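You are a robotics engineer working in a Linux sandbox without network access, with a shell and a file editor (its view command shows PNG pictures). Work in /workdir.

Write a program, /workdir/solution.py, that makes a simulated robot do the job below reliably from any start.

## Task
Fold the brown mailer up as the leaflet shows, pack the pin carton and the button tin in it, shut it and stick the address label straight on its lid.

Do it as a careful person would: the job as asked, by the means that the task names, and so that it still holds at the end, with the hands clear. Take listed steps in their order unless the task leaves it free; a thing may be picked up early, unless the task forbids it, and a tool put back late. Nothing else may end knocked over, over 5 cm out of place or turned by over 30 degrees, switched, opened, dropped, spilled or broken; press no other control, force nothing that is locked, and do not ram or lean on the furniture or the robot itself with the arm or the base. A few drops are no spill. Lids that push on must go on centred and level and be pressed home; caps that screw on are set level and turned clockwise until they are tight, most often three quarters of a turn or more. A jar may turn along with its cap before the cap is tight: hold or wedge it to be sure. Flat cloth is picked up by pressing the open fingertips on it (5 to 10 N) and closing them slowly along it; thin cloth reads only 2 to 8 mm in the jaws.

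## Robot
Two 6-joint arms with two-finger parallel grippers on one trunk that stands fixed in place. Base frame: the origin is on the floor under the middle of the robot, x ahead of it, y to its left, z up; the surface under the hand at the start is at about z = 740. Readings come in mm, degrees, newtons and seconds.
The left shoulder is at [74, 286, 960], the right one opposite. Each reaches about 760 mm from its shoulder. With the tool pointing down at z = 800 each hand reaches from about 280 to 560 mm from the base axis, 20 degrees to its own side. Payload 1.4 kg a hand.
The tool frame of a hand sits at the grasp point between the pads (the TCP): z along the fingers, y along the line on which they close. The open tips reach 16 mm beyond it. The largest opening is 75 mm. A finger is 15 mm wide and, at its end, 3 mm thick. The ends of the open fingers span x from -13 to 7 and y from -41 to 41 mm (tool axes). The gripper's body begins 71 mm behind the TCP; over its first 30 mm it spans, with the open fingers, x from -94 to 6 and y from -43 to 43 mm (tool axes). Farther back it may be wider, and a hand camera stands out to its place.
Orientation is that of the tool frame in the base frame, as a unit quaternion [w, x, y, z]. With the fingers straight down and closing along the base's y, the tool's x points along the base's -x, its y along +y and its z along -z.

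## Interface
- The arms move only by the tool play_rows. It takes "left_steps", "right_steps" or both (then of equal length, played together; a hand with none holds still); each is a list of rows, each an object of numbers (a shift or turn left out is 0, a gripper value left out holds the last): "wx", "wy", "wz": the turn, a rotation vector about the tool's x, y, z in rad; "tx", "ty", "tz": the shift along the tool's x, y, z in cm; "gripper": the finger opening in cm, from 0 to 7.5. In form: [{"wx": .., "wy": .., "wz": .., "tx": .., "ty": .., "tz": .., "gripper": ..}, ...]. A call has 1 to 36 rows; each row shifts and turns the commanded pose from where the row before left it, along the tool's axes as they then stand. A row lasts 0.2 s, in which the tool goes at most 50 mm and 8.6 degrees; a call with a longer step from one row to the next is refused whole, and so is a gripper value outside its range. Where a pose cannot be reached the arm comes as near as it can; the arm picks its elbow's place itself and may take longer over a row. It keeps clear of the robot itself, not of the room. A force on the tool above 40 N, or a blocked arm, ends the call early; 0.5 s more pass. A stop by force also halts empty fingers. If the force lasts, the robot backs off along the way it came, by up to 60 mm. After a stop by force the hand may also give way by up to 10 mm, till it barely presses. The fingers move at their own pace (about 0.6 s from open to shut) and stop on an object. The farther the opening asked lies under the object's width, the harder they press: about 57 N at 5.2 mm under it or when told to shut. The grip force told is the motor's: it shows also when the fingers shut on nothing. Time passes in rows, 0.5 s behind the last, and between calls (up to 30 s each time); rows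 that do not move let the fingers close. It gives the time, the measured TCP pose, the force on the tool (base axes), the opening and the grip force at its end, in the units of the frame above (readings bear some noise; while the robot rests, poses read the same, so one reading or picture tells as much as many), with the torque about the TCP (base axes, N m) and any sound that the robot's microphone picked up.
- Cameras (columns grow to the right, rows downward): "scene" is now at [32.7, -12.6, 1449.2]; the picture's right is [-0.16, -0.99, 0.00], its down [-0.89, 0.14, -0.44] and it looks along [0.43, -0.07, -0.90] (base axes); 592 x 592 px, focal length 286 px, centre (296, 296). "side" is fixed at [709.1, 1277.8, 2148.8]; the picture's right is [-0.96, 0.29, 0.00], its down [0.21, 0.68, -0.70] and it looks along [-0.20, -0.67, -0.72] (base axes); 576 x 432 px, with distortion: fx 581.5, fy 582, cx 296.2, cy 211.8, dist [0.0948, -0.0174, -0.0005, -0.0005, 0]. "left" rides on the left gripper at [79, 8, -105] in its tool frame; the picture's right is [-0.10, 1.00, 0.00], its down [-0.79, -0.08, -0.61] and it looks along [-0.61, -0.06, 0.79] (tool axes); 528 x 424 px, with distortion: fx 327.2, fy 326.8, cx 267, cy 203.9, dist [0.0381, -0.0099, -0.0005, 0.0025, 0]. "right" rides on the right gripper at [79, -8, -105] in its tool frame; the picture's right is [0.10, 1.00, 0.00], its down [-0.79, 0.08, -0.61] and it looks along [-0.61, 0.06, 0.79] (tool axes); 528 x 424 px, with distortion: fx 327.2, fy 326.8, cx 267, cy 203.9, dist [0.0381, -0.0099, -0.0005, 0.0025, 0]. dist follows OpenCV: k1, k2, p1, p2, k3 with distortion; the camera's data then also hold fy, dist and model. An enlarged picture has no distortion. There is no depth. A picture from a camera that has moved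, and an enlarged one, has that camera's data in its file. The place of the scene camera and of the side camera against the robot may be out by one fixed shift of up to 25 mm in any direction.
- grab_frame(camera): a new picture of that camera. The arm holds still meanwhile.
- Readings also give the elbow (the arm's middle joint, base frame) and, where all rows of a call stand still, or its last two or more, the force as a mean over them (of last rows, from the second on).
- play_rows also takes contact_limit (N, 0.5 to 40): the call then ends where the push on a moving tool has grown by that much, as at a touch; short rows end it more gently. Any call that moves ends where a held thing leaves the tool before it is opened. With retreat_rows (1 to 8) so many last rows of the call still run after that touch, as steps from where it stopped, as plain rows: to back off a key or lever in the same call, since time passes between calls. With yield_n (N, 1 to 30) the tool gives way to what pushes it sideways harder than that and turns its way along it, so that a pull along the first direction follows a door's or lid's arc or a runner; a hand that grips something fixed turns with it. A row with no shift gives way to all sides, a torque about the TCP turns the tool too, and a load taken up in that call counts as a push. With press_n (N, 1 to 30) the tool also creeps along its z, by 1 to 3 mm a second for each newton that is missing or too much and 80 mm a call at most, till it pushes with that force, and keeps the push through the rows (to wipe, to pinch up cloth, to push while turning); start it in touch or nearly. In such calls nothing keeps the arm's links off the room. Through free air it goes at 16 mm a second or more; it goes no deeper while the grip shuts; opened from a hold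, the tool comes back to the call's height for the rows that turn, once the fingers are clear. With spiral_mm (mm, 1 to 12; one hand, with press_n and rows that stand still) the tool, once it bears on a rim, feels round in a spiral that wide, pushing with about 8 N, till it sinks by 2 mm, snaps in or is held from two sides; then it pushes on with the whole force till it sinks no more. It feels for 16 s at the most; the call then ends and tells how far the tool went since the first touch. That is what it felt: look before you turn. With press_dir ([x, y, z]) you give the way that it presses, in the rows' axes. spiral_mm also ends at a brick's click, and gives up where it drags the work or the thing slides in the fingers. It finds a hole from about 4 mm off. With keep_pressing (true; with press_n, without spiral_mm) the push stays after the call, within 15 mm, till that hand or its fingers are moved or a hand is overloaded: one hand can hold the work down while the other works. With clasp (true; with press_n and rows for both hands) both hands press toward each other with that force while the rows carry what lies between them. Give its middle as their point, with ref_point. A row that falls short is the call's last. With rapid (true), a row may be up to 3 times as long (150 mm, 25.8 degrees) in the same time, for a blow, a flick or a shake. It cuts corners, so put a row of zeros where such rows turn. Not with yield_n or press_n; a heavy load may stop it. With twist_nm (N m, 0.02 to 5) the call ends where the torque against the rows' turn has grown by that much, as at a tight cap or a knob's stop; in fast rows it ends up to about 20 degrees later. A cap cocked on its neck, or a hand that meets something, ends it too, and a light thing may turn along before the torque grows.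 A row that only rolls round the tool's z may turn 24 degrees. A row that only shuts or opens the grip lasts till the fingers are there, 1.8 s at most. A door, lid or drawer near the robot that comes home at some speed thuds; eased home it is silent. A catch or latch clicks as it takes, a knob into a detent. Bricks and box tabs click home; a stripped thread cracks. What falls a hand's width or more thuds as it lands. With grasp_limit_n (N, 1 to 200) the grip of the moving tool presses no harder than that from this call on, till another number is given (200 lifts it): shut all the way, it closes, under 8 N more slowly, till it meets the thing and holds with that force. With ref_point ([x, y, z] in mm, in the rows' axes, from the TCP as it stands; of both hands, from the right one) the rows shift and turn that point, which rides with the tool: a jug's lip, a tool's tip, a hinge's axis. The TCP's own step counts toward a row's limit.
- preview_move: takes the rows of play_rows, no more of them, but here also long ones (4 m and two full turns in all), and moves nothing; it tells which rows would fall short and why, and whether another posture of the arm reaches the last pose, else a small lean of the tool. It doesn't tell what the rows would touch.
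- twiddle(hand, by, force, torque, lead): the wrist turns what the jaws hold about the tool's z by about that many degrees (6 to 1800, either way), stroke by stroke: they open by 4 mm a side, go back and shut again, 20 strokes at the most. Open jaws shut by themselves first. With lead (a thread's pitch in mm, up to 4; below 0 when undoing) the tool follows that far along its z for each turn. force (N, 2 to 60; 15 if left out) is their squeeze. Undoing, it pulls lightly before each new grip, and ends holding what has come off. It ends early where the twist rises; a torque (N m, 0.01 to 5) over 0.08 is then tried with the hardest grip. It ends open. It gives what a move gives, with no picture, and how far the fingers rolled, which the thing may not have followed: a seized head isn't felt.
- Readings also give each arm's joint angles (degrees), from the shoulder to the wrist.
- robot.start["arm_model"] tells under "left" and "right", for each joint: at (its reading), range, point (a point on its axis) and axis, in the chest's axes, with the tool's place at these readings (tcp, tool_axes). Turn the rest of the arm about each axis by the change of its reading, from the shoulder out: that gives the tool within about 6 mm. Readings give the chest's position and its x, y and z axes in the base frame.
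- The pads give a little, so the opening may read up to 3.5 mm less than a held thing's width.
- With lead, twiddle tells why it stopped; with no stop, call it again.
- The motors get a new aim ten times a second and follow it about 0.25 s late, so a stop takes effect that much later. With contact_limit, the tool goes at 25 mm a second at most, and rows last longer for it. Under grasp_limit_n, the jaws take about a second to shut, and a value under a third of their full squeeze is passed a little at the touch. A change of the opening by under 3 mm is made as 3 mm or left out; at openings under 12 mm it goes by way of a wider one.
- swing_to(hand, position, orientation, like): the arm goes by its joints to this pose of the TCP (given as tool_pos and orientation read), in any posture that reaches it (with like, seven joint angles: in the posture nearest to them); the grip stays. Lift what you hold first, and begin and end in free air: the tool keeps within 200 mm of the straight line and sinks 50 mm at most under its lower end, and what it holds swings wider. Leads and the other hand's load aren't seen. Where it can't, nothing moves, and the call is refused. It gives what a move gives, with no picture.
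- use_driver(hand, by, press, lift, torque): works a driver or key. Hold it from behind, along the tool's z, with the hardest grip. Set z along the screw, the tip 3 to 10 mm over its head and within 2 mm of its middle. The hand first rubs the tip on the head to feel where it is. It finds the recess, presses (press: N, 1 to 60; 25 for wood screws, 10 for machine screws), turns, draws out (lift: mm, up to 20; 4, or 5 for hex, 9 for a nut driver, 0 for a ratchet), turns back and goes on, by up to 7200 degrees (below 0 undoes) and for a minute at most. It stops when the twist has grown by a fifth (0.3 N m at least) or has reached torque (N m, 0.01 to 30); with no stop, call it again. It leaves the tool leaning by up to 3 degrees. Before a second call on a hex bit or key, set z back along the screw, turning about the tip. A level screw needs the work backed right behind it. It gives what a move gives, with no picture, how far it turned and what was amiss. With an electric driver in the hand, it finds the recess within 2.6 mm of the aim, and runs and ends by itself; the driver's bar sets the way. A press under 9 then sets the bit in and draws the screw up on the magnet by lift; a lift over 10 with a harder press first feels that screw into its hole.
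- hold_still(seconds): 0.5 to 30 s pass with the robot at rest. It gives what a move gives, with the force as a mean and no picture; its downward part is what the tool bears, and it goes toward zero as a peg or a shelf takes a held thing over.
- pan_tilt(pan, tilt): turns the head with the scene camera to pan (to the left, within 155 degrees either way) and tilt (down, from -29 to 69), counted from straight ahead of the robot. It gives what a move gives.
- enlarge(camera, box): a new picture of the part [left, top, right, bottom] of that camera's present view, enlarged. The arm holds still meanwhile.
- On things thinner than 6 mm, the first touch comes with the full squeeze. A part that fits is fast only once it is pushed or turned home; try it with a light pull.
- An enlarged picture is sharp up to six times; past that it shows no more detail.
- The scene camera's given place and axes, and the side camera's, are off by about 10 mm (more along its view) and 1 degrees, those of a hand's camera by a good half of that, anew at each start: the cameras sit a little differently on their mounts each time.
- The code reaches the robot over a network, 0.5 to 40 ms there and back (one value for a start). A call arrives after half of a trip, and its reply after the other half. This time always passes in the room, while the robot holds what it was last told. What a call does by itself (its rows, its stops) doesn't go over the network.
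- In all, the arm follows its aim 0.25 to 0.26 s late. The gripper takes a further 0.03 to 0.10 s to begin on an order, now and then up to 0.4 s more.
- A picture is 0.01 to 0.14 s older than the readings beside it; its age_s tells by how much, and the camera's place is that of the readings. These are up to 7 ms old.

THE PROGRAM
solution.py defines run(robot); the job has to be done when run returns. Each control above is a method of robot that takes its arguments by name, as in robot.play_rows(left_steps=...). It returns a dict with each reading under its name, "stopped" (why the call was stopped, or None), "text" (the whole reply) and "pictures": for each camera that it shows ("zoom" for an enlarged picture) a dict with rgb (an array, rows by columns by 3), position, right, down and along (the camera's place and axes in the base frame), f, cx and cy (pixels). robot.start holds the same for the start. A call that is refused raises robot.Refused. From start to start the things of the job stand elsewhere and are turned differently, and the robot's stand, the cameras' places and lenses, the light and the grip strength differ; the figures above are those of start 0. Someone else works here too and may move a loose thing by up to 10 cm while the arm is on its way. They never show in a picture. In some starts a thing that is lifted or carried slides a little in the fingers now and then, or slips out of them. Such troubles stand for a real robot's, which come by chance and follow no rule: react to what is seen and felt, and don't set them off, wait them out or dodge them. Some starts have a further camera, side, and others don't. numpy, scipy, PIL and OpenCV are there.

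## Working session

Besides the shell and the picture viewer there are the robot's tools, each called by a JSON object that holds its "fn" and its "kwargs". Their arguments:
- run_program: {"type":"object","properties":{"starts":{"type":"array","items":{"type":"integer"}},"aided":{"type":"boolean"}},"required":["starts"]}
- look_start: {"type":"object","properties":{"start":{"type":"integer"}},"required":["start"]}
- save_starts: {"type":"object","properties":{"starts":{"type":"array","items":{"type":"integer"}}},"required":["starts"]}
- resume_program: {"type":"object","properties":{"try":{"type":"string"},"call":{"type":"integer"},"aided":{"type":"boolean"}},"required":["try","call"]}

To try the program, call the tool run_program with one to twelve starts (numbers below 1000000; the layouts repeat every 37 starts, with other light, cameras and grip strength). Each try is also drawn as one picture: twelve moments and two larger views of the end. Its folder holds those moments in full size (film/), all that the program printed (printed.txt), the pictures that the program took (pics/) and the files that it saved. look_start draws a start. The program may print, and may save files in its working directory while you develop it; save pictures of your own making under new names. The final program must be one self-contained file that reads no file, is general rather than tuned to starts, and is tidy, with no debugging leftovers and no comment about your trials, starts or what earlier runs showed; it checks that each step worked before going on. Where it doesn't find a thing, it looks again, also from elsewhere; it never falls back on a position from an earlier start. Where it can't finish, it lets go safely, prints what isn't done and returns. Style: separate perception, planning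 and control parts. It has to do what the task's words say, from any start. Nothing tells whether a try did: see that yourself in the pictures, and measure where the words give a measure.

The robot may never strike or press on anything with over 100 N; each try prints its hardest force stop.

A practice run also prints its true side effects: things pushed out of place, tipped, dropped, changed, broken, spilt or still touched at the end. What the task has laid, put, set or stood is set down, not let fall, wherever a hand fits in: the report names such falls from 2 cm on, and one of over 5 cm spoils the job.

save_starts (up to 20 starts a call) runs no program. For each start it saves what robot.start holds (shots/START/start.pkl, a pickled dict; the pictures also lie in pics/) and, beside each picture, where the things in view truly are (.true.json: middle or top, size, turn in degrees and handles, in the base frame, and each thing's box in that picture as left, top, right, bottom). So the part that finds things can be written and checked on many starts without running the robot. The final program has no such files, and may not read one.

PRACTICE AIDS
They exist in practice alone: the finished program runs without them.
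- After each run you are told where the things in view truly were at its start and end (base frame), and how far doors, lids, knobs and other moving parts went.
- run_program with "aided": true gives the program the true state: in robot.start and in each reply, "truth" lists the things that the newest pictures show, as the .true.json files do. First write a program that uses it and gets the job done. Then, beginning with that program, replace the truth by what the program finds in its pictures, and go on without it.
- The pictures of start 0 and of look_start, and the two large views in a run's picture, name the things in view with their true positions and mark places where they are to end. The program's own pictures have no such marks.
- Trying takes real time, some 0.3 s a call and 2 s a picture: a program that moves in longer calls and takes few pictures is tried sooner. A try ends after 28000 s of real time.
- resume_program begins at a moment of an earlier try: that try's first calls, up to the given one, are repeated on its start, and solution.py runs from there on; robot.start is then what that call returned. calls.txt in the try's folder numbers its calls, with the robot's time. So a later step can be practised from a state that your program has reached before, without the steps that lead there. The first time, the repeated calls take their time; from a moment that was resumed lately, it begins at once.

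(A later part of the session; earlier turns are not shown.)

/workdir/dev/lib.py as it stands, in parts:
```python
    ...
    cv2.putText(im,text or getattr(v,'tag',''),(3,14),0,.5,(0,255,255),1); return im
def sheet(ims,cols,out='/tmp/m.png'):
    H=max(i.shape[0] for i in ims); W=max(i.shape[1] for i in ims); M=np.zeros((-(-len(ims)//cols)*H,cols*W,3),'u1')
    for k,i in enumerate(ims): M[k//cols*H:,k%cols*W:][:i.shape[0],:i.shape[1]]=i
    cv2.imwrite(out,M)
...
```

{"fn": "run_program", "kwargs": {"starts": [136,137,138,139,140,141,144,149,151,152,156,164]}}

```text
start 136: the program ran to its end; ended at 2472 s after 1012 calls; force stops 0; side effects: none; picture: runs/153_start136/film.png
truly, at the start (base frame, mm): brown mailer middle [447.0, 40.0, 741.0], turned -75.0 degrees; pin carton middle [549.0, 375.0, 748.0], turned 178.0 degrees; brown mailer inside top [451.0, 41.0, 743.0], turned -75.0 degrees; button tin middle [357.0, 321.0, 748.0], turned -5.0 degrees; address label middle [493.0, -231.0, 815.0], turned -122.0 degrees; brown mailer left inner wall middle [399.0, 221.0, 741.0], turned to 0.0 degrees (shut 90.0, open 0.0); brown mailer left wall top middle [407.0, 190.0, 741.0], turned to 0.0 degrees (shut 90.0, open 0.0); brown mailer left front ear middle [339.0, 129.0, 741.0], turned to -0.0 degrees (shut 90.0, open 0.0); brown mailer left outer wall middle [416.0, 159.0, 741.0], turned to -0.0 degrees (shut 90.0, open 0.0); brown mailer right front ear middle [397.0, -90.0, 741.0], turned to -0.0 degrees (shut 90.0, open 0.0); brown mailer front wall middle [367.0, 19.0, 741.0], turned to 0.0 degrees (shut 90.0, open 0.0); brown mailer left back ear middle [497.0, 171.0, 741.0], turned to 0.0 degrees (shut 90.0, open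 0.0); brown mailer right outer wall middle [478.0, -78.0, 741.0], turned to -0.0 degrees (shut 90.0, open 0.0); brown mailer right wall top middle [486.0, -110.0, 741.0], turned to 0.0 degrees (shut 90.0, open 0.0); brown mailer right inner wall middle [494.0, -140.0, 741.0], turned to 0.0 degrees (shut 90.0, open 0.0); brown mailer left lid wing middle [580.0, 182.0, 741.0], turned to 0.0 degrees (shut 90.0, open 0.0)
truly, at the end (base frame, mm): brown mailer middle [437.0, -43.0, 741.0], turned -90.0 degrees; pin carton middle [440.0, -13.0, 751.0], turned 179.0 degrees; brown mailer inside top [441.0, -43.0, 743.0], turned -90.0 degrees; button tin middle [435.0, -78.0, 751.0], turned -1.0 degrees; address label middle [441.0, -60.0, 799.0], turned -90.0 degrees; label feeder middle [527.0, -252.0, 777.0], turned -122.0 degrees; brown mailer right wall top middle [436.0, -134.0, 800.0], turned to 81.4 degrees (shut 90.0, open 0.0); brown mailer right front ear middle [406.0, -133.0, 769.0], turned to 89.5 degrees (shut 90.0, open 0.0); brown mailer right outer wall middle [436.0, -137.0, 771.0], turned to 89.6 degrees (shut 90.0, open 0.0); brown mailer right inner wall middle [436.0, -130.0, 772.0], turned to 97.8 degrees (shut 90.0, open 0.0); brown mailer right lid wing middle [437.0, -121.0, 776.0], turned to 101.8 degrees (shut 90.0, open 0.0); brown mailer right back ear middle [466.0, -134.0, 769.0], turned to 89.5 degrees (shut 90.0, open 0.0)
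truly, parts that move: brown mailer left inner wall turns from 90 (shut) to 0 (open) degrees: 0 at the start, 0 to 111.6 on the way, 97.6 at the end; brown mailer left wall top turns from 90 (shut) to 0 (open) degrees: 0 at the start, 0 to 98.7 on the way, 81.6 at the end; brown mailer left front ear turns from 90 (shut) to 0 (open) degrees: -0 at the start, -1.4 to 143.1 on the way, 89.5 at the end; brown mailer left outer wall turns from 90 (shut) to 0 (open) degrees: -0 at the start, -0 to 90.4 on the way, 89.6 at the end; brown mailer right front ear turns from 90 (shut) to 0 (open) degrees: -0 at the start, -1.4 to 143.6 on the way, 89.5 at the end; brown mailer front wall turns from 90 (shut) to 0 (open) degrees: 0 at the start, 0 to 135.3 on the way, 89.4 at the end; brown mailer left back ear turns from 90 (shut) to 0 (open) degrees: 0 at the start, -46.2 to 144.9 on the way, 89.5 at the end; brown mailer right outer wall turns from 90 (shut) to 0 (open) degrees: -0 at the start, -0 to 90.4 on the way, 89.6 at the end

start 137: the program ran to its end; ended at 2413 s after 953 calls; force stops 1, the hardest at 40 N; side effects: none; picture: runs/153_start137/film.png
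truly, at the start (base frame, mm): brown mailer middle [433.0, 254.0, 741.0], turned -171.0 degrees; pin carton middle [488.0, 554.0, 748.0], turned 134.0 degrees; brown mailer inside top [434.0, 250.0, 743.0], turned -171.0 degrees; button tin middle [367.0, 455.0, 748.0], turned 50.0 degrees; address label middle [477.0, -157.0, 815.0], turned -64.0 degrees; brown mailer right lid wing middle [356.0, 75.0, 741.0], turned to 0.0 degrees (shut 90.0, open 0.0); brown mailer right back ear middle [333.0, 156.0, 741.0], turned to 0.0 degrees (shut 90.0, open 0.0); brown mailer right front ear middle [309.0, 318.0, 741.0], turned to -0.0 degrees (shut 90.0, open 0.0); brown mailer front wall middle [421.0, 336.0, 741.0], turned to 0.0 degrees (shut 90.0, open 0.0); brown mailer tuck flap middle [470.0, 15.0, 741.0], turned to -0.0 degrees (shut 90.0, open 0.0); brown mailer lid middle [458.0, 92.0, 741.0], turned to -0.0 degrees (shut 90.0, open 0.0); brown mailer right inner wall middle [249.0, 226.0, 741.0], turned to -0.0 degrees (shut 90.0, open 0.0); brown mailer right wall top middle [280.0, 231.0, 741.0], turned to -0.0 degrees (shut 90.0, open 0.0); brown mailer right outer wall middle [312.0, 236.0, 741.0], turned to -0.0 degrees (shut 90.0, open 0.0); brown mailer back wall middle [446.0, 172.0, 741.0], turned to -0.0 degrees (shut 90.0, open 0.0); label feeder middle [513.0, -139.0, 777.0], turned -64.0 degrees
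truly, at the end (base frame, mm): brown mailer middle [420.0, 35.0, 741.0], turned -91.0 degrees; pin carton middle [423.0, 67.0, 751.0], turned 180.0 degrees; brown mailer inside top [424.0, 35.0, 743.0], turned -91.0 degrees; button tin middle [420.0, 2.0, 751.0], turned -1.0 degrees; address label middle [425.0, 15.0, 799.0], turned -92.0 degrees; brown mailer left wall top middle [422.0, 126.0, 800.0], turned to 83.7 degrees (shut 90.0, open 0.0); brown mailer left front ear middle [391.0, 126.0, 769.0], turned to 89.5 degrees (shut 90.0, open 0.0); brown mailer left outer wall middle [422.0, 129.0, 771.0], turned to 89.5 degrees (shut 90.0, open 0.0); brown mailer left inner wall middle [422.0, 122.0, 772.0], turned to 95.5 degrees (shut 90.0, open 0.0); brown mailer left lid wing middle [422.0, 113.0, 776.0], turned to 102.1 degrees (shut 90.0, open 0.0); brown mailer left back ear middle [452.0, 125.0, 769.0], turned to 89.5 degrees (shut 90.0, open 0.0)
truly, parts that move: brown mailer right lid wing turns from 90 (shut) to 0 (open) degrees: 0 at the start, 0 to 172 on the way, 102.9 at the end; brown mailer right back ear turns from 90 (shut) to 0 (open) degrees: 0 at the start, -51.9 to 146.9 on the way, 89.5 at the end; brown mailer right front ear turns from 90 (shut) to 0 (open) degrees: -0 at the start, -9.6 to 144.6 on the way, 89.5 at the end; brown mailer front wall turns from 90 (shut) to 0 (open) degrees: 0 at the start, 0 to 141 on the way, 89.4 at the end; brown mailer tuck flap turns from 90 (shut) to 0 (open) degrees: -0 at the start, -1.3 to 115.9 on the way, 88 at the end; brown mailer lid turns from 90 (shut) to 0 (open) degrees: -0 at the start, -11.3 to 91.5 on the way, 91.5 at the end; brown mailer right inner wall turns from 90 (shut)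 to 0 (open) degrees: -0 at the start, -1.4 to 105.4 on the way, 94.7 at the end; brown mailer right wall top turns from 90 (shut) to 0 (open) degrees: -0 at the start, -2 to 98.1 on the way, 84.5 at the end

start 138: the program ran to its end; ended at 2347 s after 930 calls; force stops 0; side effects: none; picture: runs/153_start138/film.png
truly, at the start (base frame, mm): brown mailer middle [463.0, -76.0, 741.0], turned 51.0 degrees; pin carton middle [492.0, 171.0, 748.0], turned 3.0 degrees; brown mailer inside top [460.0, -73.0, 743.0], turned 51.0 degrees; button tin middle [476.0, 302.0, 748.0], turned -150.0 degrees; address label middle [356.0, -355.0, 815.0], turned -71.0 degrees; brown mailer left wall top middle [367.0, -197.0, 741.0], turned to 0.0 degrees (shut 90.0, open 0.0); brown mailer left outer wall middle [387.0, -171.0, 741.0], turned to -0.0 degrees (shut 90.0, open 0.0); brown mailer tuck flap middle [274.0, 76.0, 741.0], turned to -0.0 degrees (shut 90.0, open 0.0); brown mailer left inner wall middle [347.0, -222.0, 741.0], turned to 0.0 degrees (shut 90.0, open 0.0); brown mailer lid middle [335.0, 27.0, 741.0], turned to -0.0 degrees (shut 90.0, open 0.0); brown mailer left back ear middle [329.0, -113.0, 741.0], turned to 0.0 degrees (shut 90.0, open 0.0); brown mailer right lid wing middle [399.0, 108.0, 741.0], turned to 0.0 degrees (shut 90.0, open 0.0); brown mailer left front ear middle [456.0, -216.0, 741.0], turned to -0.0 degrees (shut 90.0, open 0.0); label feeder middle [394.0, -342.0, 777.0], turned -71.0 degrees; brown mailer back wall middle [398.0, -24.0, 741.0], turned to -0.0 degrees (shut 90.0, open 0.0); brown mailer left lid wing middle [270.0, -53.0, 741.0], turned to 0.0 degrees (shut 90.0, open 0.0)
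truly, at the end (base frame, mm): brown mailer middle [440.0, -29.0, 741.0], turned -95.0 degrees; pin carton middle [444.0, 1.0, 751.0], turned -5.0 degrees; brown mailer inside top [444.0, -29.0, 743.0], turned -95.0 degrees; button tin middle [435.0, -62.0, 751.0], turned 174.0 degrees; address label middle [442.0, -50.0, 799.0], turned -96.0 degrees; label feeder middle [394.0, -342.0, 777.0], turned -71.0 degrees; brown mailer right wall top middle [432.0, -119.0, 800.0], turned to 81.6 degrees (shut 90.0, open 0.0); brown mailer right front ear middle [401.0, -116.0, 769.0], turned to 89.5 degrees (shut 90.0, open 0.0); brown mailer right outer wall middle [432.0, -122.0, 771.0], turned to 89.6 degrees (shut 90.0, open 0.0); brown mailer right inner wall middle [432.0, -115.0, 772.0], turned to 97.6 degrees (shut 90.0, open 0.0); brown mailer right lid wing middle [434.0, -106.0, 776.0], turned to 102.1 degrees (shut 90.0, open 0.0); brown mailer right back ear middle [462.0, -121.0, 769.0], turned to 89.5 degrees (shut 90.0, open 0.0)
truly, parts that move: brown mailer left wall top turns from 90 (shut) to 0 (open) degrees: 0 at the start, -0.3 to 98.9 on the way, 82.3 at the end; brown mailer left outer wall turns from 90 (shut) to 0 (open) degrees: -0 at the start, -0.3 to 90.4 on the way, 89.6 at the end; brown mailer tuck flap turns from 90 (shut) to 0 (open) degrees: -0 at the start, -0 to 116 on the way, 88.1 at the end; brown mailer left inner wall turns from 90 (shut) to 0 (open) degrees: 0 at the start, -0.2 to 108.5 on the way, 96.9 at the end; brown mailer lid turns from 90 (shut) to 0 (open) degrees: -0 at the start, -3.5 to 91.5 on the way, 91.5 at the end; brown mailer left back ear turns from 90 (shut) to 0 (open) degrees: 0 at the start, -46.7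 to 147.3 on the way, 89.5 at the end; brown mailer right lid wing turns from 90 (shut) to 0 (open) degrees: 0 at the start, -0.6 to 172 on the way, 102.1 at the end; brown mailer left front ear turns from 90 (shut) to 0 (open) degrees: -0 at the start, -0.6 to 141.4 on the way, 89.5 at the end

start 139: the program ran to its end; ended at 1952 s after 781 calls; force stops 0; side effects: none; picture: runs/153_start139/film.png
truly, at the start (base frame, mm): brown mailer middle [403.0, -1.0, 741.0], turned -98.0 degrees; pin carton middle [676.0, 223.0, 748.0], turned -141.0 degrees; brown mailer inside top [406.0, -2.0, 743.0], turned -98.0 degrees; button tin middle [388.0, 336.0, 748.0], turned 18.0 degrees; address label middle [608.0, -337.0, 815.0], turned -78.0 degrees; brown mailer left front ear middle [337.0, 122.0, 741.0], turned to -0.0 degrees (shut 90.0, open 0.0); brown mailer left outer wall middle [419.0, 120.0, 741.0], turned to -0.0 degrees (shut 90.0, open 0.0); brown mailer left wall top middle [423.0, 152.0, 741.0], turned to 0.0 degrees (shut 90.0, open 0.0); brown mailer right front ear middle [307.0, -103.0, 741.0], turned to -0.0 degrees (shut 90.0, open 0.0); brown mailer front wall middle [321.0, 10.0, 741.0], turned to -0.0 degrees (shut 90.0, open 0.0); brown mailer left inner wall middle [427.0, 184.0, 741.0], turned to 0.0 degrees (shut 90.0, open 0.0); brown mailer right outer wall middle [386.0, -123.0, 741.0], turned to -0.0 degrees (shut 90.0, open 0.0); brown mailer right wall top middle [382.0, -155.0, 741.0], turned to 0.0 degrees (shut 90.0, open 0.0); brown mailer right inner wall middle [378.0, -186.0, 741.0], turned to 0.0 degrees (shut 90.0, open 0.0); brown mailer left back ear middle [498.0, 101.0, 741.0], turned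 to 0.0 degrees (shut 90.0, open 0.0); brown mailer back wall middle [485.0, -12.0, 741.0], turned to -0.0 degrees (shut 90.0, open 0.0)
truly, at the end (base frame, mm): brown mailer middle [389.0, 24.0, 741.0], turned -88.0 degrees; pin carton middle [387.0, 58.0, 751.0], turned -178.0 degrees; brown mailer inside top [393.0, 25.0, 743.0], turned -88.0 degrees; button tin middle [389.0, -9.0, 751.0], turned 2.0 degrees; address label middle [394.0, 3.0, 799.0], turned -88.0 degrees; brown mailer left wall top middle [386.0, 115.0, 800.0], turned to 81.9 degrees (shut 90.0, open 0.0); brown mailer left front ear middle [355.0, 113.0, 769.0], turned to 89.5 degrees (shut 90.0, open 0.0); brown mailer left outer wall middle [386.0, 118.0, 771.0], turned to 89.6 degrees (shut 90.0, open 0.0); brown mailer left inner wall middle [386.0, 111.0, 772.0], turned to 97.3 degrees (shut 90.0, open 0.0); brown mailer left lid wing middle [387.0, 102.0, 776.0], turned to 102.0 degrees (shut 90.0, open 0.0); brown mailer left back ear middle [416.0, 116.0, 769.0], turned to 89.5 degrees (shut 90.0, open 0.0); brown mailer right wall top middle [393.0, -66.0, 800.0], turned to 82.2 degrees (shut 90.0, open 0.0)
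truly, parts that move: brown mailer left front ear turns from 90 (shut) to 0 (open) degrees: -0 at the start, -0.6 to 145.3 on the way, 89.5 at the end; brown mailer left outer wall turns from 90 (shut) to 0 (open) degrees: -0 at the start, -0 to 90.4 on the way, 89.6 at the end; brown mailer left wall top turns from 90 (shut) to 0 (open) degrees: 0 at the start, 0 to 98.9 on the way, 81.9 at the end; brown mailer right front ear turns from 90 (shut) to 0 (open) degrees: -0 at the start, -0.6 to 146.9 on the way, 89.5 at the end; brown mailer front wall turns from 90 (shut) to 0 (open) degrees: -0 at the start, -0 to 134.5 on the way, 89.4 at the end; brown mailer left inner wall turns from 90 (shut) to 0 (open) degrees: 0 at the start, 0 to 108.2 on the way, 97.3 at the end; brown mailer right outer wall turns from 90 (shut) to 0 (open) degrees: -0 at the start, -0.1 to 90.4 on the way, 89.6 at the end; brown mailer right wall top turns from 90 (shut) to 0 (open) degrees: 0 at the start, -0.3 to 98.9 on the way, 82.2 at the end

start 140: the program ran to its end; ended at 2388 s after 964 calls; force stops 0; side effects: none; picture: runs/153_start140/film.png
truly, at the start (base frame, mm): brown mailer middle [491.0, 113.0, 741.0], turned -9.0 degrees; pin carton middle [379.0, 414.0, 748.0], turned 117.0 degrees; brown mailer inside top [492.0, 117.0, 743.0], turned -9.0 degrees; button tin middle [517.0, 455.0, 748.0], turned -38.0 degrees; address label middle [316.0, -139.0, 815.0], turned -105.0 degrees; label feeder middle [355.0, -150.0, 777.0], turned -105.0 degrees; brown mailer left front ear middle [366.0, 50.0, 741.0], turned to -0.0 degrees (shut 90.0, open 0.0); brown mailer left lid wing middle [414.0, 292.0, 741.0], turned to 0.0 degrees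 (shut 90.0, open 0.0); brown mailer left inner wall middle [307.0, 141.0, 741.0], turned to 0.0 degrees (shut 90.0, open 0.0); brown mailer left wall top middle [338.0, 137.0, 741.0], turned to 0.0 degrees (shut 90.0, open 0.0); brown mailer left outer wall middle [370.0, 132.0, 741.0], turned to -0.0 degrees (shut 90.0, open 0.0); brown mailer left back ear middle [391.0, 211.0, 741.0], turned to 0.0 degrees (shut 90.0, open 0.0); brown mailer front wall middle [479.0, 32.0, 741.0], turned to 0.0 degrees (shut 90.0, open 0.0); brown mailer tuck flap middle [527.0, 353.0, 741.0], turned to -0.0 degrees (shut 90.0, open 0.0); brown mailer lid middle [516.0, 276.0, 741.0], turned to -0.0 degrees (shut 90.0, open 0.0); brown mailer back wall middle [504.0, 196.0, 741.0], turned to -0.0 degrees (shut 90.0, open 0.0)
truly, at the end (base frame, mm): brown mailer middle [443.0, 35.0, 741.0], turned -91.0 degrees; pin carton middle [442.0, 66.0, 751.0], turned 180.0 degrees; brown mailer inside top [447.0, 35.0, 743.0], turned -91.0 degrees; button tin middle [450.0, 2.0, 751.0], turned 2.0 degrees; address label middle [446.0, 18.0, 799.0], turned -90.0 degrees; label feeder middle [355.0, -150.0, 777.0], turned -105.0 degrees; brown mailer left wall top middle [444.0, 125.0, 800.0], turned to 81.3 degrees (shut 90.0, open 0.0); brown mailer left front ear middle [413.0, 125.0, 769.0], turned to 89.5 degrees (shut 90.0, open 0.0); brown mailer left outer wall middle [444.0, 128.0, 771.0], turned to 89.6 degrees (shut 90.0, open 0.0); brown mailer left inner wall middle [444.0, 121.0, 772.0], turned to 97.9 degrees (shut 90.0, open 0.0); brown mailer left lid wing middle [445.0, 112.0, 776.0], turned to 102.2 degrees (shut 90.0, open 0.0)
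truly, parts that move: brown mailer left front ear turns from 90 (shut) to 0 (open) degrees: -0 at the start, -9.9 to 145.1 on the way, 89.5 at the end; brown mailer left lid wing turns from 90 (shut) to 0 (open) degrees: 0 at the start, -10.9 to 172 on the way, 102.2 at the end; brown mailer left inner wall turns from 90 (shut) to 0 (open) degrees: 0 at the start, -0.3 to 109.8 on the way, 97.9 at the end; brown mailer left wall top turns from 90 (shut) to 0 (open) degrees: 0 at the start, 0 to 98.9 on the way, 81.3 at the end; brown mailer left outer wall turns from 90 (shut) to 0 (open) degrees: -0 at the start, -1.3 to 90.4 on the way, 89.6 at the end; brown mailer left back ear turns from 90 (shut) to 0 (open) degrees: 0 at the start, -55.6 to 144.6 on the way, 89.5 at the end; brown mailer front wall turns from 90 (shut) to 0 (open) degrees: 0 at the start, 0 to 141.2 on the way, 89.4 at the end; brown mailer tuck flap turns from 90 (shut) to 0 (open) degrees: -0 at the start, -0 to 113.3 on the way, 88 at the end

start 141: the program ran to its end; ended at 2170 s after 853 calls; force stops 0; side effects: none; picture: runs/153_start141/film.png
truly, at the start (base frame, mm): brown mailer middle [456.0, -49.0, 741.0], turned -101.0 degrees; pin carton middle [626.0, 291.0, 748.0], turned 69.0 degrees; brown mailer inside top [460.0, -50.0, 743.0], turned -101.0 degrees; button tin middle [517.0, 246.0, 748.0], turned 111.0 degrees; address label middle [559.0, -379.0, 815.0], turned -115.0 degrees; brown mailer right front ear middle [354.0, -145.0, 741.0], turned to -0.0 degrees (shut 90.0, open 0.0); brown mailer right wall top middle [426.0, -201.0, 741.0], turned to 0.0 degrees (shut 90.0, open 0.0); brown mailer right outer wall middle [432.0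, -170.0, 741.0], turned to -0.0 degrees (shut 90.0, open 0.0); brown mailer right inner wall middle [420.0, -233.0, 741.0], turned to 0.0 degrees (shut 90.0, open 0.0); brown mailer front wall middle [374.0, -34.0, 741.0], turned to 0.0 degrees (shut 90.0, open 0.0); brown mailer right back ear middle [514.0, -176.0, 741.0], turned to 0.0 degrees (shut 90.0, open 0.0); brown mailer back wall middle [537.0, -65.0, 741.0], turned to -0.0 degrees (shut 90.0, open 0.0); brown mailer right lid wing middle [598.0, -182.0, 741.0], turned to 0.0 degrees (shut 90.0, open 0.0); brown mailer left front ear middle [397.0, 78.0, 741.0], turned to -0.0 degrees (shut 90.0, open 0.0); brown mailer left outer wall middle [479.0, 71.0, 741.0], turned to -0.0 degrees (shut 90.0, open 0.0); brown mailer lid middle [617.0, -81.0, 741.0], turned to -0.0 degrees (shut 90.0, open 0.0)
truly, at the end (base frame, mm): brown mailer middle [356.0, -42.0, 741.0], turned -94.0 degrees; pin carton middle [356.0, -11.0, 751.0], turned -4.0 degrees; brown mailer inside top [360.0, -42.0, 743.0], turned -94.0 degrees; button tin middle [352.0, -76.0, 751.0], turned 176.0 degrees; address label middle [358.0, -65.0, 799.0], turned -96.0 degrees; brown mailer right wall top middle [350.0, -132.0, 800.0], turned to 81.3 degrees (shut 90.0, open 0.0); brown mailer right front ear middle [320.0, -130.0, 769.0], turned to 89.5 degrees (shut 90.0, open 0.0); brown mailer right outer wall middle [350.0, -135.0, 771.0], turned to 89.6 degrees (shut 90.0, open 0.0); brown mailer right inner wall middle [351.0, -128.0, 772.0], turned to 97.9 degrees (shut 90.0, open 0.0); brown mailer right lid wing middle [352.0, -120.0, 776.0], turned to 102.0 degrees (shut 90.0, open 0.0); brown mailer right back ear middle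 [380.0, -134.0, 769.0], turned to 89.5 degrees (shut 90.0, open 0.0); label feeder middle [596.0, -397.0, 777.0], turned -115.0 degrees
truly, parts that move: brown mailer right front ear turns from 90 (shut) to 0 (open) degrees: -0 at the start, -0.3 to 143.6 on the way, 89.5 at the end; brown mailer right wall top turns from 90 (shut) to 0 (open) degrees: 0 at the start, -0.3 to 99.1 on the way, 81.3 at the end; brown mailer right outer wall turns from 90 (shut) to 0 (open) degrees: -0 at the start, -0.1 to 90.4 on the way, 89.6 at the end; brown mailer right inner wall turns from 90 (shut) to 0 (open) degrees: 0 at the start, 0 to 106 on the way, 97.9 at the end; brown mailer front wall turns from 90 (shut) to 0 (open) degrees: 0 at the start, 0 to 134.3 on the way, 89.4 at the end; brown mailer right back ear turns from 90 (shut) to 0 (open) degrees: 0 at the start, -54.8 to 135 on the way, 89.5 at the end; brown mailer back wall turns from 90 (shut) to 0 (open) degrees: -0 at the start, -0 to 155.6 on the way, 91 at the end; brown mailer right lid wing turns from 90 (shut) to 0 (open) degrees: 0 at the start, 0 to 172 on the way, 102 at the end

start 144: the program ran to its end; ended at 2232 s after 887 calls; force stops 0; side effects: none; picture: runs/153_start144/film.png
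truly, at the start (base frame, mm): brown mailer middle [472.0, 164.0, 741.0], turned 75.0 degrees; pin carton middle [409.0, 556.0, 748.0], turned -40.0 degrees; brown mailer inside top [468.0, 165.0, 743.0], turned 75.0 degrees; button tin middle [296.0, 508.0, 748.0], turned -59.0 degrees; address label middle [493.0, -204.0, 815.0], turned -125.0 degrees; brown mailer left lid wing middle [286.0, 106.0, 741.0], turned to 0.0 degrees (shut 90.0, open 0.0); brown mailer left back ear middle [364.0, 75.0, 741.0], turned to 0.0 degrees (shut 90.0, open 0.0); brown mailer left inner wall middle [424.0, -16.0, 741.0], turned to 0.0 degrees (shut 90.0, open 0.0); brown mailer left wall top middle [432.0, 14.0, 741.0], turned to 0.0 degrees (shut 90.0, open 0.0); brown mailer left outer wall middle [441.0, 46.0, 741.0], turned to -0.0 degrees (shut 90.0, open 0.0); brown mailer lid middle [312.0, 206.0, 741.0], turned to -0.0 degrees (shut 90.0, open 0.0); brown mailer right lid wing middle [338.0, 306.0, 741.0], turned to 0.0 degrees (shut 90.0, open 0.0); brown mailer back wall middle [391.0, 185.0, 741.0], turned to -0.0 degrees (shut 90.0, open 0.0); brown mailer tuck flap middle [237.0, 225.0, 741.0], turned to -0.0 degrees (shut 90.0, open 0.0); brown mailer right back ear middle [421.0, 295.0, 741.0], turned to 0.0 degrees (shut 90.0, open 0.0); brown mailer left front ear middle [522.0, 34.0, 741.0], turned to -0.0 degrees (shut 90.0, open 0.0)
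truly, at the end (base frame, mm): brown mailer middle [436.0, -8.0, 741.0], turned -88.0 degrees; pin carton middle [434.0, 22.0, 751.0], turned 1.0 degrees; brown mailer inside top [440.0, -8.0, 743.0], turned -88.0 degrees; button tin middle [429.0, -43.0, 751.0], turned -180.0 degrees; address label middle [441.0, -23.0, 799.0], turned -88.0 degrees; label feeder middle [526.0, -227.0, 777.0], turned -125.0 degrees; brown mailer right wall top middle [439.0, -98.0, 800.0], turned to 81.5 degrees (shut 90.0, open 0.0); brown mailer right front ear middle [409.0, -99.0, 769.0], turned to 89.5 degrees (shut 90.0, open 0.0); brown mailer left wall top middle [433.0, 82.0, 800.0], turned to 83.1 degrees (shut 90.0, open 0.0)
truly, parts that move: brown mailer left lid wing turns from 90 (shut) to 0 (open) degrees: 0 at the start, -0.4 to 172 on the way, 102.9 at the end; brown mailer left back ear turns from 90 (shut) to 0 (open) degrees: 0 at the start, -61.1 to 141.3 on the way, 89.5 at the end; brown mailer left inner wall turns from 90 (shut) to 0 (open) degrees: 0 at the start, 0 to 110.3 on the way, 96.2 at the end; brown mailer left wall top turns from 90 (shut) to 0 (open) degrees: 0 at the start, 0 to 98.8 on the way, 83.1 at the end; brown mailer left outer wall turns from 90 (shut) to 0 (open) degrees: -0 at the start, -0 to 90.4 on the way, 89.6 at the end; brown mailer lid turns from 90 (shut) to 0 (open) degrees: -0 at the start, -2.9 to 91.5 on the way, 91.5 at the end; brown mailer right lid wing turns from 90 (shut) to 0 (open) degrees: 0 at the start, -0.6 to 172 on the way, 101.9 at the end; brown mailer back wall turns from 90 (shut) to 0 (open) degrees: -0 at the start, -0 to 157.2 on the way, 91 at the end

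start 149: the program ran to its end; ended at 2386 s after 929 calls; force stops 1, the hardest at 40 N; side effects: none; picture: runs/153_start149/film.png
truly, at the start (base frame, mm): brown mailer middle [483.0, -1.0, 741.0], turned 78.0 degrees; pin carton middle [509.0, 314.0, 748.0], turned -84.0 degrees; brown mailer inside top [479.0, 0.0, 743.0], turned 78.0 degrees; button tin middle [382.0, 321.0, 748.0], turned 32.0 degrees; address label middle [576.0, -236.0, 815.0], turned -57.0 degrees; brown mailer right lid wing middle [343.0, 135.0, 741.0], turned to 0.0 degrees (shut 90.0, open 0.0); brown mailer right back ear middle [427.0, 128.0, 741.0], turned to 0.0 degrees (shut 90.0, open 0.0); brown mailer lid middle [322.0, 34.0, 741.0], turned to -0.0 degrees (shut 90.0, open 0.0); brown mailer right wall top middle [516.0, 151.0, 741.0], turned to 0.0 degrees (shut 90.0, open 0.0); brown mailer right inner wall middle [522.0, 182.0, 741.0], turned to 0.0 degrees (shut 90.0, open 0.0); brown mailer tuck flap middle [246.0, 50.0, 741.0], turned to -0.0 degrees (shut 90.0, open 0.0); brown mailer right outer wall middle [509.0, 119.0, 741.0], turned to -0.0 degrees (shut 90.0, open 0.0); brown mailer left lid wing middle [300.0, -67.0, 741.0], turned to 0.0 degrees (shut 90.0, open 0.0); brown mailer back wall middle [402.0, 17.0, 741.0], turned to -0.0 degrees (shut 90.0, open 0.0); brown mailer left back ear middle [380.0, -95.0, 741.0], turned to 0.0 degrees (shut 90.0, open 0.0); brown mailer right front ear middle [587.0, 94.0, 741.0], turned to -0.0 degrees (shut 90.0, open 0.0)
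truly, at the end (base frame, mm): brown mailer middle [421.0, -17.0, 741.0], turned -95.0 degrees; pin carton middle [427.0, 13.0, 751.0], turned -6.0 degrees; brown mailer inside top [425.0, -17.0, 743.0], turned -95.0 degrees; button tin middle [417.0, -53.0, 751.0], turned -6.0 degrees; address label middle [422.0, -40.0, 799.0], turned -97.0 degrees; brown mailer right wall top middle [413.0, -107.0, 800.0], turned to 81.2 degrees (shut 90.0, open 0.0); brown mailer right front ear middle [382.0, -104.0, 769.0], turned to 89.5 degrees (shut 90.0, open 0.0); brown mailer right outer wall middle [412.0, -110.0, 771.0], turned to 89.6 degrees (shut 90.0, open 0.0); brown mailer right inner wall middle [413.0, -103.0, 772.0], turned to 98.0 degrees (shut 90.0, open 0.0); brown mailer left wall top middle [429.0, 73.0, 800.0], turned to 82.9 degrees (shut 90.0, open 0.0); brown mailer right lid wing middle [415.0, -94.0, 776.0], turned to 102.1 degrees (shut 90.0, open 0.0)
truly, parts that move: brown mailer right lid wing turns from 90 (shut) to 0 (open) degrees: 0 at the start, 0 to 172 on the way, 102.1 at the end; brown mailer right back ear turns from 90 (shut) to 0 (open) degrees: 0 at the start, -66.7 to 139 on the way, 89.5 at the end; brown mailer lid turns from 90 (shut) to 0 (open) degrees: -0 at the start, -3.8 to 91.5 on the way, 91.5 at the end; brown mailer right wall top turns from 90 (shut) to 0 (open) degrees: 0 at the start, -0.3 to 98.4 on the way, 81.2 at the end; brown mailer right inner wall turns from 90 (shut) to 0 (open) degrees: 0 at the start, 0 to 110.8 on the way, 98 at the end; brown mailer tuck flap turns from 90 (shut) to 0 (open) degrees: -0 at the start, -0 to 115.6 on the way, 88 at the end; brown mailer right outer wall turns from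 90 (shut) to 0 (open) degrees: -0 at the start, -0 to 90.4 on the way, 89.6 at the end; brown mailer left lid wing turns from 90 (shut) to 0 (open) degrees: 0 at the start, -2.1 to 172 on the way, 102.9 at the end

start 151: the program ran to its end; ended at 1952 s after 792 calls; force stops 0; side effects: none; picture: runs/153_start151/film.png
truly, at the start (base frame, mm): brown mailer middle [434.0, 44.0, 741.0], turned -141.0 degrees; pin carton middle [678.0, 244.0, 748.0], turned 179.0 degrees; brown mailer inside top [437.0, 41.0, 743.0], turned -141.0 degrees; button tin middle [474.0, 254.0, 748.0], turned -91.0 degrees; address label middle [384.0, -452.0, 815.0], turned -70.0 degrees; brown mailer right wall top middle [314.0, -53.0, 741.0], turned to -0.0 degrees (shut 90.0, open 0.0); brown mailer right inner wall middle [289.0, -73.0, 741.0], turned to -0.0 degrees (shut 90.0, open 0.0); brown mailer right outer wall middle [339.0, -32.0, 741.0], turned to -0.0 degrees (shut 90.0, open 0.0); brown mailer right back ear middle [397.0, -90.0, 741.0], turned to 0.0 degrees (shut 90.0, open 0.0); brown mailer left front ear middle [472.0, 179.0, 741.0], turned to -0.0 degrees (shut 90.0, open 0.0); brown mailer front wall middle [382.0, 109.0, 741.0], turned to 0.0 degrees (shut 90.0, open 0.0); brown mailer right front ear middle [295.0, 37.0, 741.0], turned to -0.0 degrees (shut 90.0, open 0.0); brown mailer right lid wing middle [457.0, -149.0, 741.0], turned to 0.0 degrees (shut 90.0, open 0.0); brown mailer left outer wall middle [530.0, 121.0, 741.0], turned to -0.0 degrees (shut 90.0, open 0.0); brown mailer back wall middle [486.0, -20.0, 741.0], turned to -0.0 degrees (shut 90.0, open 0.0); brown mailer left wall top middle [555.0, 141.0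, 741.0], turned to 0.0 degrees (shut 90.0, open 0.0)
truly, at the end (base frame, mm): brown mailer middle [453.0, -10.0, 741.0], turned -90.0 degrees; pin carton middle [450.0, 24.0, 751.0], turned 180.0 degrees; brown mailer inside top [457.0, -10.0, 743.0], turned -90.0 degrees; button tin middle [446.0, -43.0, 751.0], turned -1.0 degrees; address label middle [458.0, -31.0, 799.0], turned -92.0 degrees; label feeder middle [422.0, -439.0, 777.0], turned -70.0 degrees; brown mailer right wall top middle [453.0, -100.0, 800.0], turned to 82.4 degrees (shut 90.0, open 0.0); brown mailer right front ear middle [422.0, -100.0, 769.0], turned to 89.5 degrees (shut 90.0, open 0.0)
truly, parts that move: brown mailer right wall top turns from 90 (shut) to 0 (open) degrees: -0 at the start, -0 to 98.8 on the way, 82.4 at the end; brown mailer right inner wall turns from 90 (shut) to 0 (open) degrees: -0 at the start, -0 to 111.5 on the way, 96.8 at the end; brown mailer right outer wall turns from 90 (shut) to 0 (open) degrees: -0 at the start, -0.2 to 90.4 on the way, 89.6 at the end; brown mailer right back ear turns from 90 (shut) to 0 (open) degrees: 0 at the start, -60.5 to 148.2 on the way, 89.5 at the end; brown mailer left front ear turns from 90 (shut) to 0 (open) degrees: -0 at the start, -8.7 to 143.3 on the way, 89.5 at the end; brown mailer front wall turns from 90 (shut) to 0 (open) degrees: 0 at the start, 0 to 140.6 on the way, 89.4 at the end; brown mailer right front ear turns from 90 (shut) to 0 (open) degrees: -0 at the start, -8.7 to 143.4 on the way, 89.5 at the end; brown mailer right lid wing turns from 90 (shut) to 0 (open) degrees: 0 at the start, -1.4 to 172 on the way, 102 at the end

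start 152: the program ran to its end; ended at 2245 s after 890 calls; force stops 0; side effects: none; picture: runs/153_start152/film.png
truly, at the start (base frame, mm): brown mailer middle [403.0, -144.0, 741.0], turned 21.0 degrees; pin carton middle [405.0, 366.0, 748.0], turned 141.0 degrees; brown mailer inside top [401.0, -141.0, 743.0], turned 21.0 degrees; button tin middle [256.0, 284.0, 748.0], turned 147.0 degrees; address label middle [305.0, -378.0, 815.0], turned -91.0 degrees; brown mailer tuck flap middle [317.0, 82.0, 741.0], turned to -0.0 degrees (shut 90.0, open 0.0); brown mailer left back ear middle [268.0, -108.0, 741.0], turned to 0.0 degrees (shut 90.0, open 0.0); brown mailer left outer wall middle [288.0, -188.0, 741.0], turned to -0.0 degrees (shut 90.0, open 0.0); brown mailer left wall top middle [258.0, -199.0, 741.0], turned to 0.0 degrees (shut 90.0, open 0.0); brown mailer back wall middle [373.0, -66.0, 741.0], turned to -0.0 degrees (shut 90.0, open 0.0); brown mailer lid middle [345.0, 10.0, 741.0], turned to -0.0 degrees (shut 90.0, open 0.0); brown mailer left inner wall middle [228.0, -210.0, 741.0], turned to 0.0 degrees (shut 90.0, open 0.0); brown mailer left lid wing middle [248.0, -26.0, 741.0], turned to 0.0 degrees (shut 90.0, open 0.0); brown mailer left front ear middle [325.0, -261.0, 741.0], turned to -0.0 degrees (shut 90.0, open 0.0); brown mailer right lid wing middle [441.0, 47.0, 741.0], turned to 0.0 degrees (shut 90.0, open 0.0); brown mailer front wall middle [432.0, -222.0, 741.0], turned to 0.0 degrees (shut 90.0, open 0.0)
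truly, at the end (base frame, mm): brown mailer middle [436.0, -21.0, 741.0], turned -89.0 degrees; pin carton middle [436.0, 9.0, 751.0], turned 180.0 degrees; brown mailer inside top [440.0, -21.0, 743.0], turned -89.0 degrees; button tin middle [433.0, -58.0, 751.0], turned 179.0 degrees; address label middle [441.0, -41.0, 799.0], turned -89.0 degrees; label feeder middle [346.0, -378.0, 777.0], turned -91.0 degrees; brown mailer right wall top middle [437.0, -111.0, 800.0], turned to 82.9 degrees (shut 90.0, open 0.0); brown mailer right front ear middle [407.0, -112.0, 769.0], turned to 89.5 degrees (shut 90.0, open 0.0); brown mailer right outer wall middle [437.0, -115.0, 771.0], turned to 89.6 degrees (shut 90.0, open 0.0); brown mailer right inner wall middle [437.0, -108.0, 772.0], turned to 96.3 degrees (shut 90.0, open 0.0); brown mailer right lid wing middle [438.0, -102.0, 776.0], turned to 92.3 degrees (shut 90.0, open 0.0)
truly, parts that move: brown mailer tuck flap turns from 90 (shut) to 0 (open) degrees: -0 at the start, -0 to 109.7 on the way, 88 at the end; brown mailer left back ear turns from 90 (shut) to 0 (open) degrees: 0 at the start, -58 to 139.7 on the way, 89.5 at the end; brown mailer left outer wall turns from 90 (shut) to 0 (open) degrees: -0 at the start, -0.1 to 90.4 on the way, 89.6 at the end; brown mailer left wall top turns from 90 (shut) to 0 (open) degrees: 0 at the start, -0.3 to 97.7 on the way, 83.5 at the end; brown mailer back wall turns from 90 (shut) to 0 (open) degrees: -0 at the start, -0 to 156.5 on the way, 91 at the end; brown mailer lid turns from 90 (shut) to 0 (open) degrees: -0 at the start, -2.4 to 91.5 on the way, 91.5 at the end; brown mailer left inner wall turns from 90 (shut) to 0 (open) degrees: 0 at the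 start, 0 to 107.2 on the way, 95.8 at the end; brown mailer left lid wing turns from 90 (shut) to 0 (open) degrees: 0 at the start, -1.1 to 172 on the way, 102.9 at the end

start 156: the program ran to its end; ended at 4925 s after 1761 calls; force stops 0; side effects: none; picture: runs/153_start156/film.png
truly, at the start (base frame, mm): brown mailer middle [378.0, -25.0, 741.0], turned 83.0 degrees; pin carton middle [532.0, 255.0, 748.0], turned -174.0 degrees; brown mailer inside top [374.0, -25.0, 743.0], turned 83.0 degrees; button tin middle [278.0, 304.0, 748.0], turned 156.0 degrees; address label middle [226.0, -337.0, 815.0], turned -67.0 degrees; brown mailer right back ear middle [310.0, 97.0, 741.0], turned to 0.0 degrees (shut 90.0, open 0.0); brown mailer left back ear middle [284.0, -129.0, 741.0], turned to 0.0 degrees (shut 90.0, open 0.0); brown mailer left outer wall middle [364.0, -147.0, 741.0], turned to -0.0 degrees (shut 90.0, open 0.0); brown mailer back wall middle [296.0, -16.0, 741.0], turned to -0.0 degrees (shut 90.0, open 0.0); brown mailer right lid wing middle [226.0, 96.0, 741.0], turned to 0.0 degrees (shut 90.0, open 0.0); brown mailer right wall top middle [396.0, 128.0, 741.0], turned to 0.0 degrees (shut 90.0, open 0.0); brown mailer right outer wall middle [392.0, 96.0, 741.0], turned to -0.0 degrees (shut 90.0, open 0.0); brown mailer left wall top middle [361.0, -179.0, 741.0], turned to 0.0 degrees (shut 90.0, open 0.0); brown mailer right inner wall middle [399.0, 160.0, 741.0], turned to 0.0 degrees (shut 90.0, open 0.0); brown mailer left lid wing middle [203.0, -109.0, 741.0], turned to 0.0 degrees (shut 90.0, open 0.0); brown mailer left inner wall middle [357.0, -211.0, 741.0], turned to 0.0 degrees (shut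 90.0, open 0.0)
truly, at the end (base frame, mm): brown mailer middle [399.0, -18.0, 741.0], turned -90.0 degrees; pin carton middle [401.0, 13.0, 751.0], turned 179.0 degrees; brown mailer inside top [403.0, -18.0, 743.0], turned -90.0 degrees; button tin middle [397.0, -53.0, 751.0], turned 179.0 degrees; address label middle [404.0, -39.0, 799.0], turned -92.0 degrees; label feeder middle [263.0, -322.0, 777.0], turned -67.0 degrees; brown mailer right wall top middle [398.0, -108.0, 799.0], turned to 92.7 degrees (shut 90.0, open 0.0); brown mailer right front ear middle [367.0, -108.0, 769.0], turned to 89.5 degrees (shut 90.0, open 0.0); brown mailer right outer wall middle [398.0, -111.0, 771.0], turned to 89.5 degrees (shut 90.0, open 0.0); brown mailer right inner wall middle [398.0, -104.0, 771.0], turned to 86.6 degrees (shut 90.0, open 0.0); brown mailer right lid wing middle [399.0, -96.0, 776.0], turned to 101.9 degrees (shut 90.0, open 0.0); brown mailer right back ear middle [428.0, -108.0, 769.0], turned to 89.5 degrees (shut 90.0, open 0.0)
truly, parts that move: brown mailer right back ear turns from 90 (shut) to 0 (open) degrees: 0 at the start, -53.4 to 152.2 on the way, 89.5 at the end; brown mailer left back ear turns from 90 (shut) to 0 (open) degrees: 0 at the start, -53.4 to 150.3 on the way, 89.5 at the end; brown mailer left outer wall turns from 90 (shut) to 0 (open) degrees: -0 at the start, -0.1 to 90.4 on the way, 89.6 at the end; brown mailer back wall turns from 90 (shut) to 0 (open) degrees: -0 at the start, -2.1 to 154.9 on the way, 91.1 at the end; brown mailer right lid wing turns from 90 (shut) to 0 (open) degrees: 0 at the start, -0.2 to 172 on the way, 101.9 at the end; brown mailer right wall top turns from 90 (shut) to 0 (open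) degrees: 0 at the start, -0.3 to 98.9 on the way, 92.7 at the end; brown mailer right outer wall turns from 90 (shut) to 0 (open) degrees: -0 at the start, -0.8 to 90.5 on the way, 89.5 at the end; brown mailer left wall top turns from 90 (shut) to 0 (open) degrees: 0 at the start, 0 to 98.7 on the way, 82.3 at the end

start 164: the program ran to its end; ended at 2640 s after 978 calls; force stops 0; side effects: none; picture: runs/153_start164/film.png
truly, at the start (base frame, mm): brown mailer middle [389.0, 70.0, 741.0], turned 115.0 degrees; pin carton middle [324.0, 528.0, 748.0], turned -52.0 degrees; brown mailer inside top [385.0, 69.0, 743.0], turned 115.0 degrees; button tin middle [280.0, 412.0, 748.0], turned 4.0 degrees; address label middle [281.0, -242.0, 815.0], turned -76.0 degrees; brown mailer lid middle [240.0, 0.0, 741.0], turned to -0.0 degrees (shut 90.0, open 0.0); brown mailer back wall middle [313.0, 35.0, 741.0], turned to -0.0 degrees (shut 90.0, open 0.0); brown mailer left lid wing middle [283.0, -94.0, 741.0], turned to 0.0 degrees (shut 90.0, open 0.0); brown mailer left back ear middle [363.0, -67.0, 741.0], turned to 0.0 degrees (shut 90.0, open 0.0); brown mailer tuck flap middle [170.0, -33.0, 741.0], turned to -0.0 degrees (shut 90.0, open 0.0); brown mailer right inner wall middle [309.0, 239.0, 741.0], turned to 0.0 degrees (shut 90.0, open 0.0); brown mailer right lid wing middle [195.0, 93.0, 741.0], turned to 0.0 degrees (shut 90.0, open 0.0); brown mailer right wall top middle [322.0, 210.0, 741.0], turned to 0.0 degrees (shut 90.0, open 0.0); brown mailer right back ear middle [266.0, 138.0, 741.0], turned to 0.0 degrees (shut 90.0, open 0.0); brown mailer left outer wall middle [441.0, -41.0, 741.0], turned to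 -0.0 degrees (shut 90.0, open 0.0); brown mailer right front ear middle [414.0, 208.0, 741.0], turned to -0.0 degrees (shut 90.0, open 0.0)
truly, at the end (base frame, mm): brown mailer middle [465.0, 36.0, 741.0], turned -90.0 degrees; pin carton middle [466.0, 67.0, 751.0], turned -180.0 degrees; brown mailer inside top [469.0, 36.0, 743.0], turned -90.0 degrees; button tin middle [463.0, 0.0, 751.0], turned 0.0 degrees; address label middle [469.0, 16.0, 799.0], turned -90.0 degrees; label feeder middle [320.0, -233.0, 777.0], turned -76.0 degrees; brown mailer left wall top middle [464.0, 126.0, 800.0], turned to 83.2 degrees (shut 90.0, open 0.0); brown mailer left front ear middle [434.0, 126.0, 769.0], turned to 89.5 degrees (shut 90.0, open 0.0); brown mailer left outer wall middle [464.0, 129.0, 771.0], turned to 89.6 degrees (shut 90.0, open 0.0); brown mailer left inner wall middle [464.0, 122.0, 772.0], turned to 96.1 degrees (shut 90.0, open 0.0); brown mailer left lid wing middle [465.0, 114.0, 776.0], turned to 101.9 degrees (shut 90.0, open 0.0)
truly, parts that move: brown mailer lid turns from 90 (shut) to 0 (open) degrees: -0 at the start, -1.9 to 91.5 on the way, 91.5 at the end; brown mailer back wall turns from 90 (shut) to 0 (open) degrees: -0 at the start, -0 to 155.7 on the way, 91 at the end; brown mailer left lid wing turns from 90 (shut) to 0 (open) degrees: 0 at the start, -0.2 to 172 on the way, 101.9 at the end; brown mailer left back ear turns from 90 (shut) to 0 (open) degrees: 0 at the start, -55.8 to 147 on the way, 89.5 at the end; brown mailer tuck flap turns from 90 (shut) to 0 (open) degrees: -0 at the start, -1.2 to 116 on the way, 88 at the end; brown mailer right inner wall turns from 90 (shut) to 0 (open) degrees: 0 at the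 start, -0.1 to 106.2 on the way, 97.8 at the end; brown mailer right lid wing turns from 90 (shut) to 0 (open) degrees: 0 at the start, 0 to 172 on the way, 101.8 at the end; brown mailer right wall top turns from 90 (shut) to 0 (open) degrees: 0 at the start, 0 to 98.5 on the way, 81.5 at the end
```

```bash
cd /workdir; for s in 136 137 138 139 140 141 144 149 151 152 156 164; do echo "$s: $(cat runs/153_start$s/printed.txt | head -3) $(ls runs/153_start$s/pics 2>/dev/null | wc -l)"; done; ls runs/153_start136/film; python3 -c "
from PIL import Image
im=Image.open('runs/153_start136/film.png'); print(im.size)"
```

```text
136:  716
137:  666
138:  680
139:  548
140:  668
141:  594
144:  638
149:  662
151:  570
152:  616
156:  1710
164:  656
00_0s.png
01_58s.png
02_117s.png
03_223s.png
04_363s.png
05_577s.png
06_840s.png
07_1039s.png
08_1287s.png
09_1668s.png
10_2061s.png
11_2472s.png
(1280, 1000)
```

View /workdir/runs/153_start156/film.png

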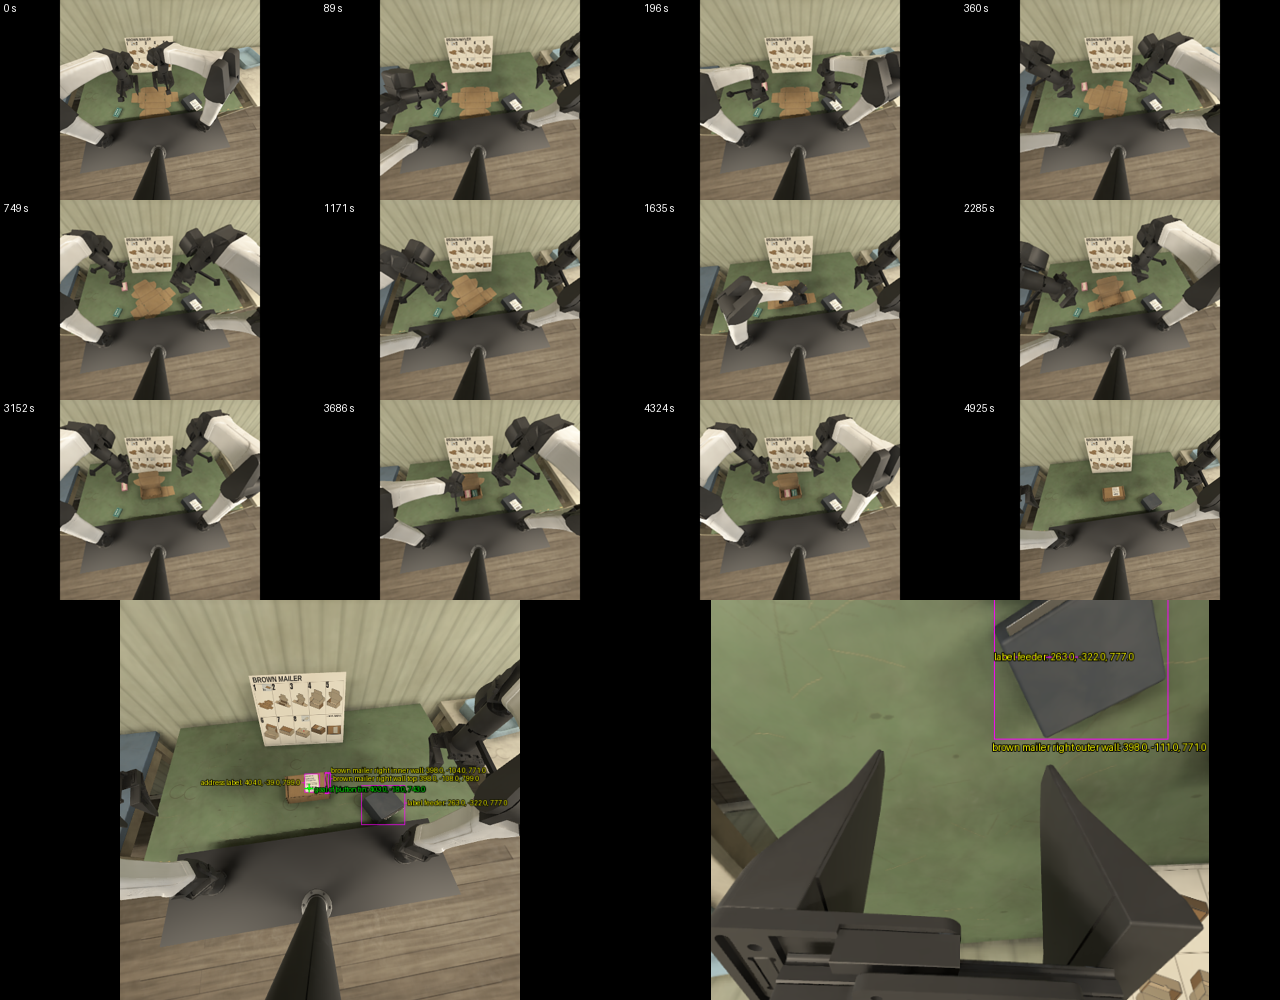

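```bash
cd /workdir && ls runs/153_start136/pics | tail -10; cat > dev/ends.py <<'EOF'
import sys, glob, cv2, numpy as np
run=sys.argv[1]; tiles=[]
for d in sorted(glob.glob(f'runs/{run}_start*')):
    fs=sorted(glob.glob(d+'/pics/*.png'),key=lambda f:int(f.split('/')[-1].split('_')[0]))
    row=[]
    z=[f for f in fs if 'zoom' in f][-4:]
    for f in z[:int(sys.argv[2])]:
        im=cv2.imread(f); h,w=im.shape[:2]; s=int(min(h,w)*0.3)
        im=cv2.resize(im[h//2-s:h//2+s,w//2-s:w//2+s],(250,250),interpolation=cv2.INTER_AREA)
        cv2.putText(im,d.split('start')[1],(4,18),0,0.6,(0,255,255),2); row.append(im)
    tiles.append(np.hstack(row))
n=6//int(sys.argv[2])
while len(tiles)%n: tiles.append(tiles[0]*0)
cv2.imwrite('/tmp/m.png',np.vstack([np.hstack(tiles[i:i+n]) for i in range(0,len(tiles),n)]))
EOF
python3 dev/ends.py 153 3
```

```text
989_zoom.json
989_zoom.png
990_zoom.json
990_zoom.png
991_zoom.json
991_zoom.png
994_zoom.json
994_zoom.png
997_zoom.json
997_zoom.png
```

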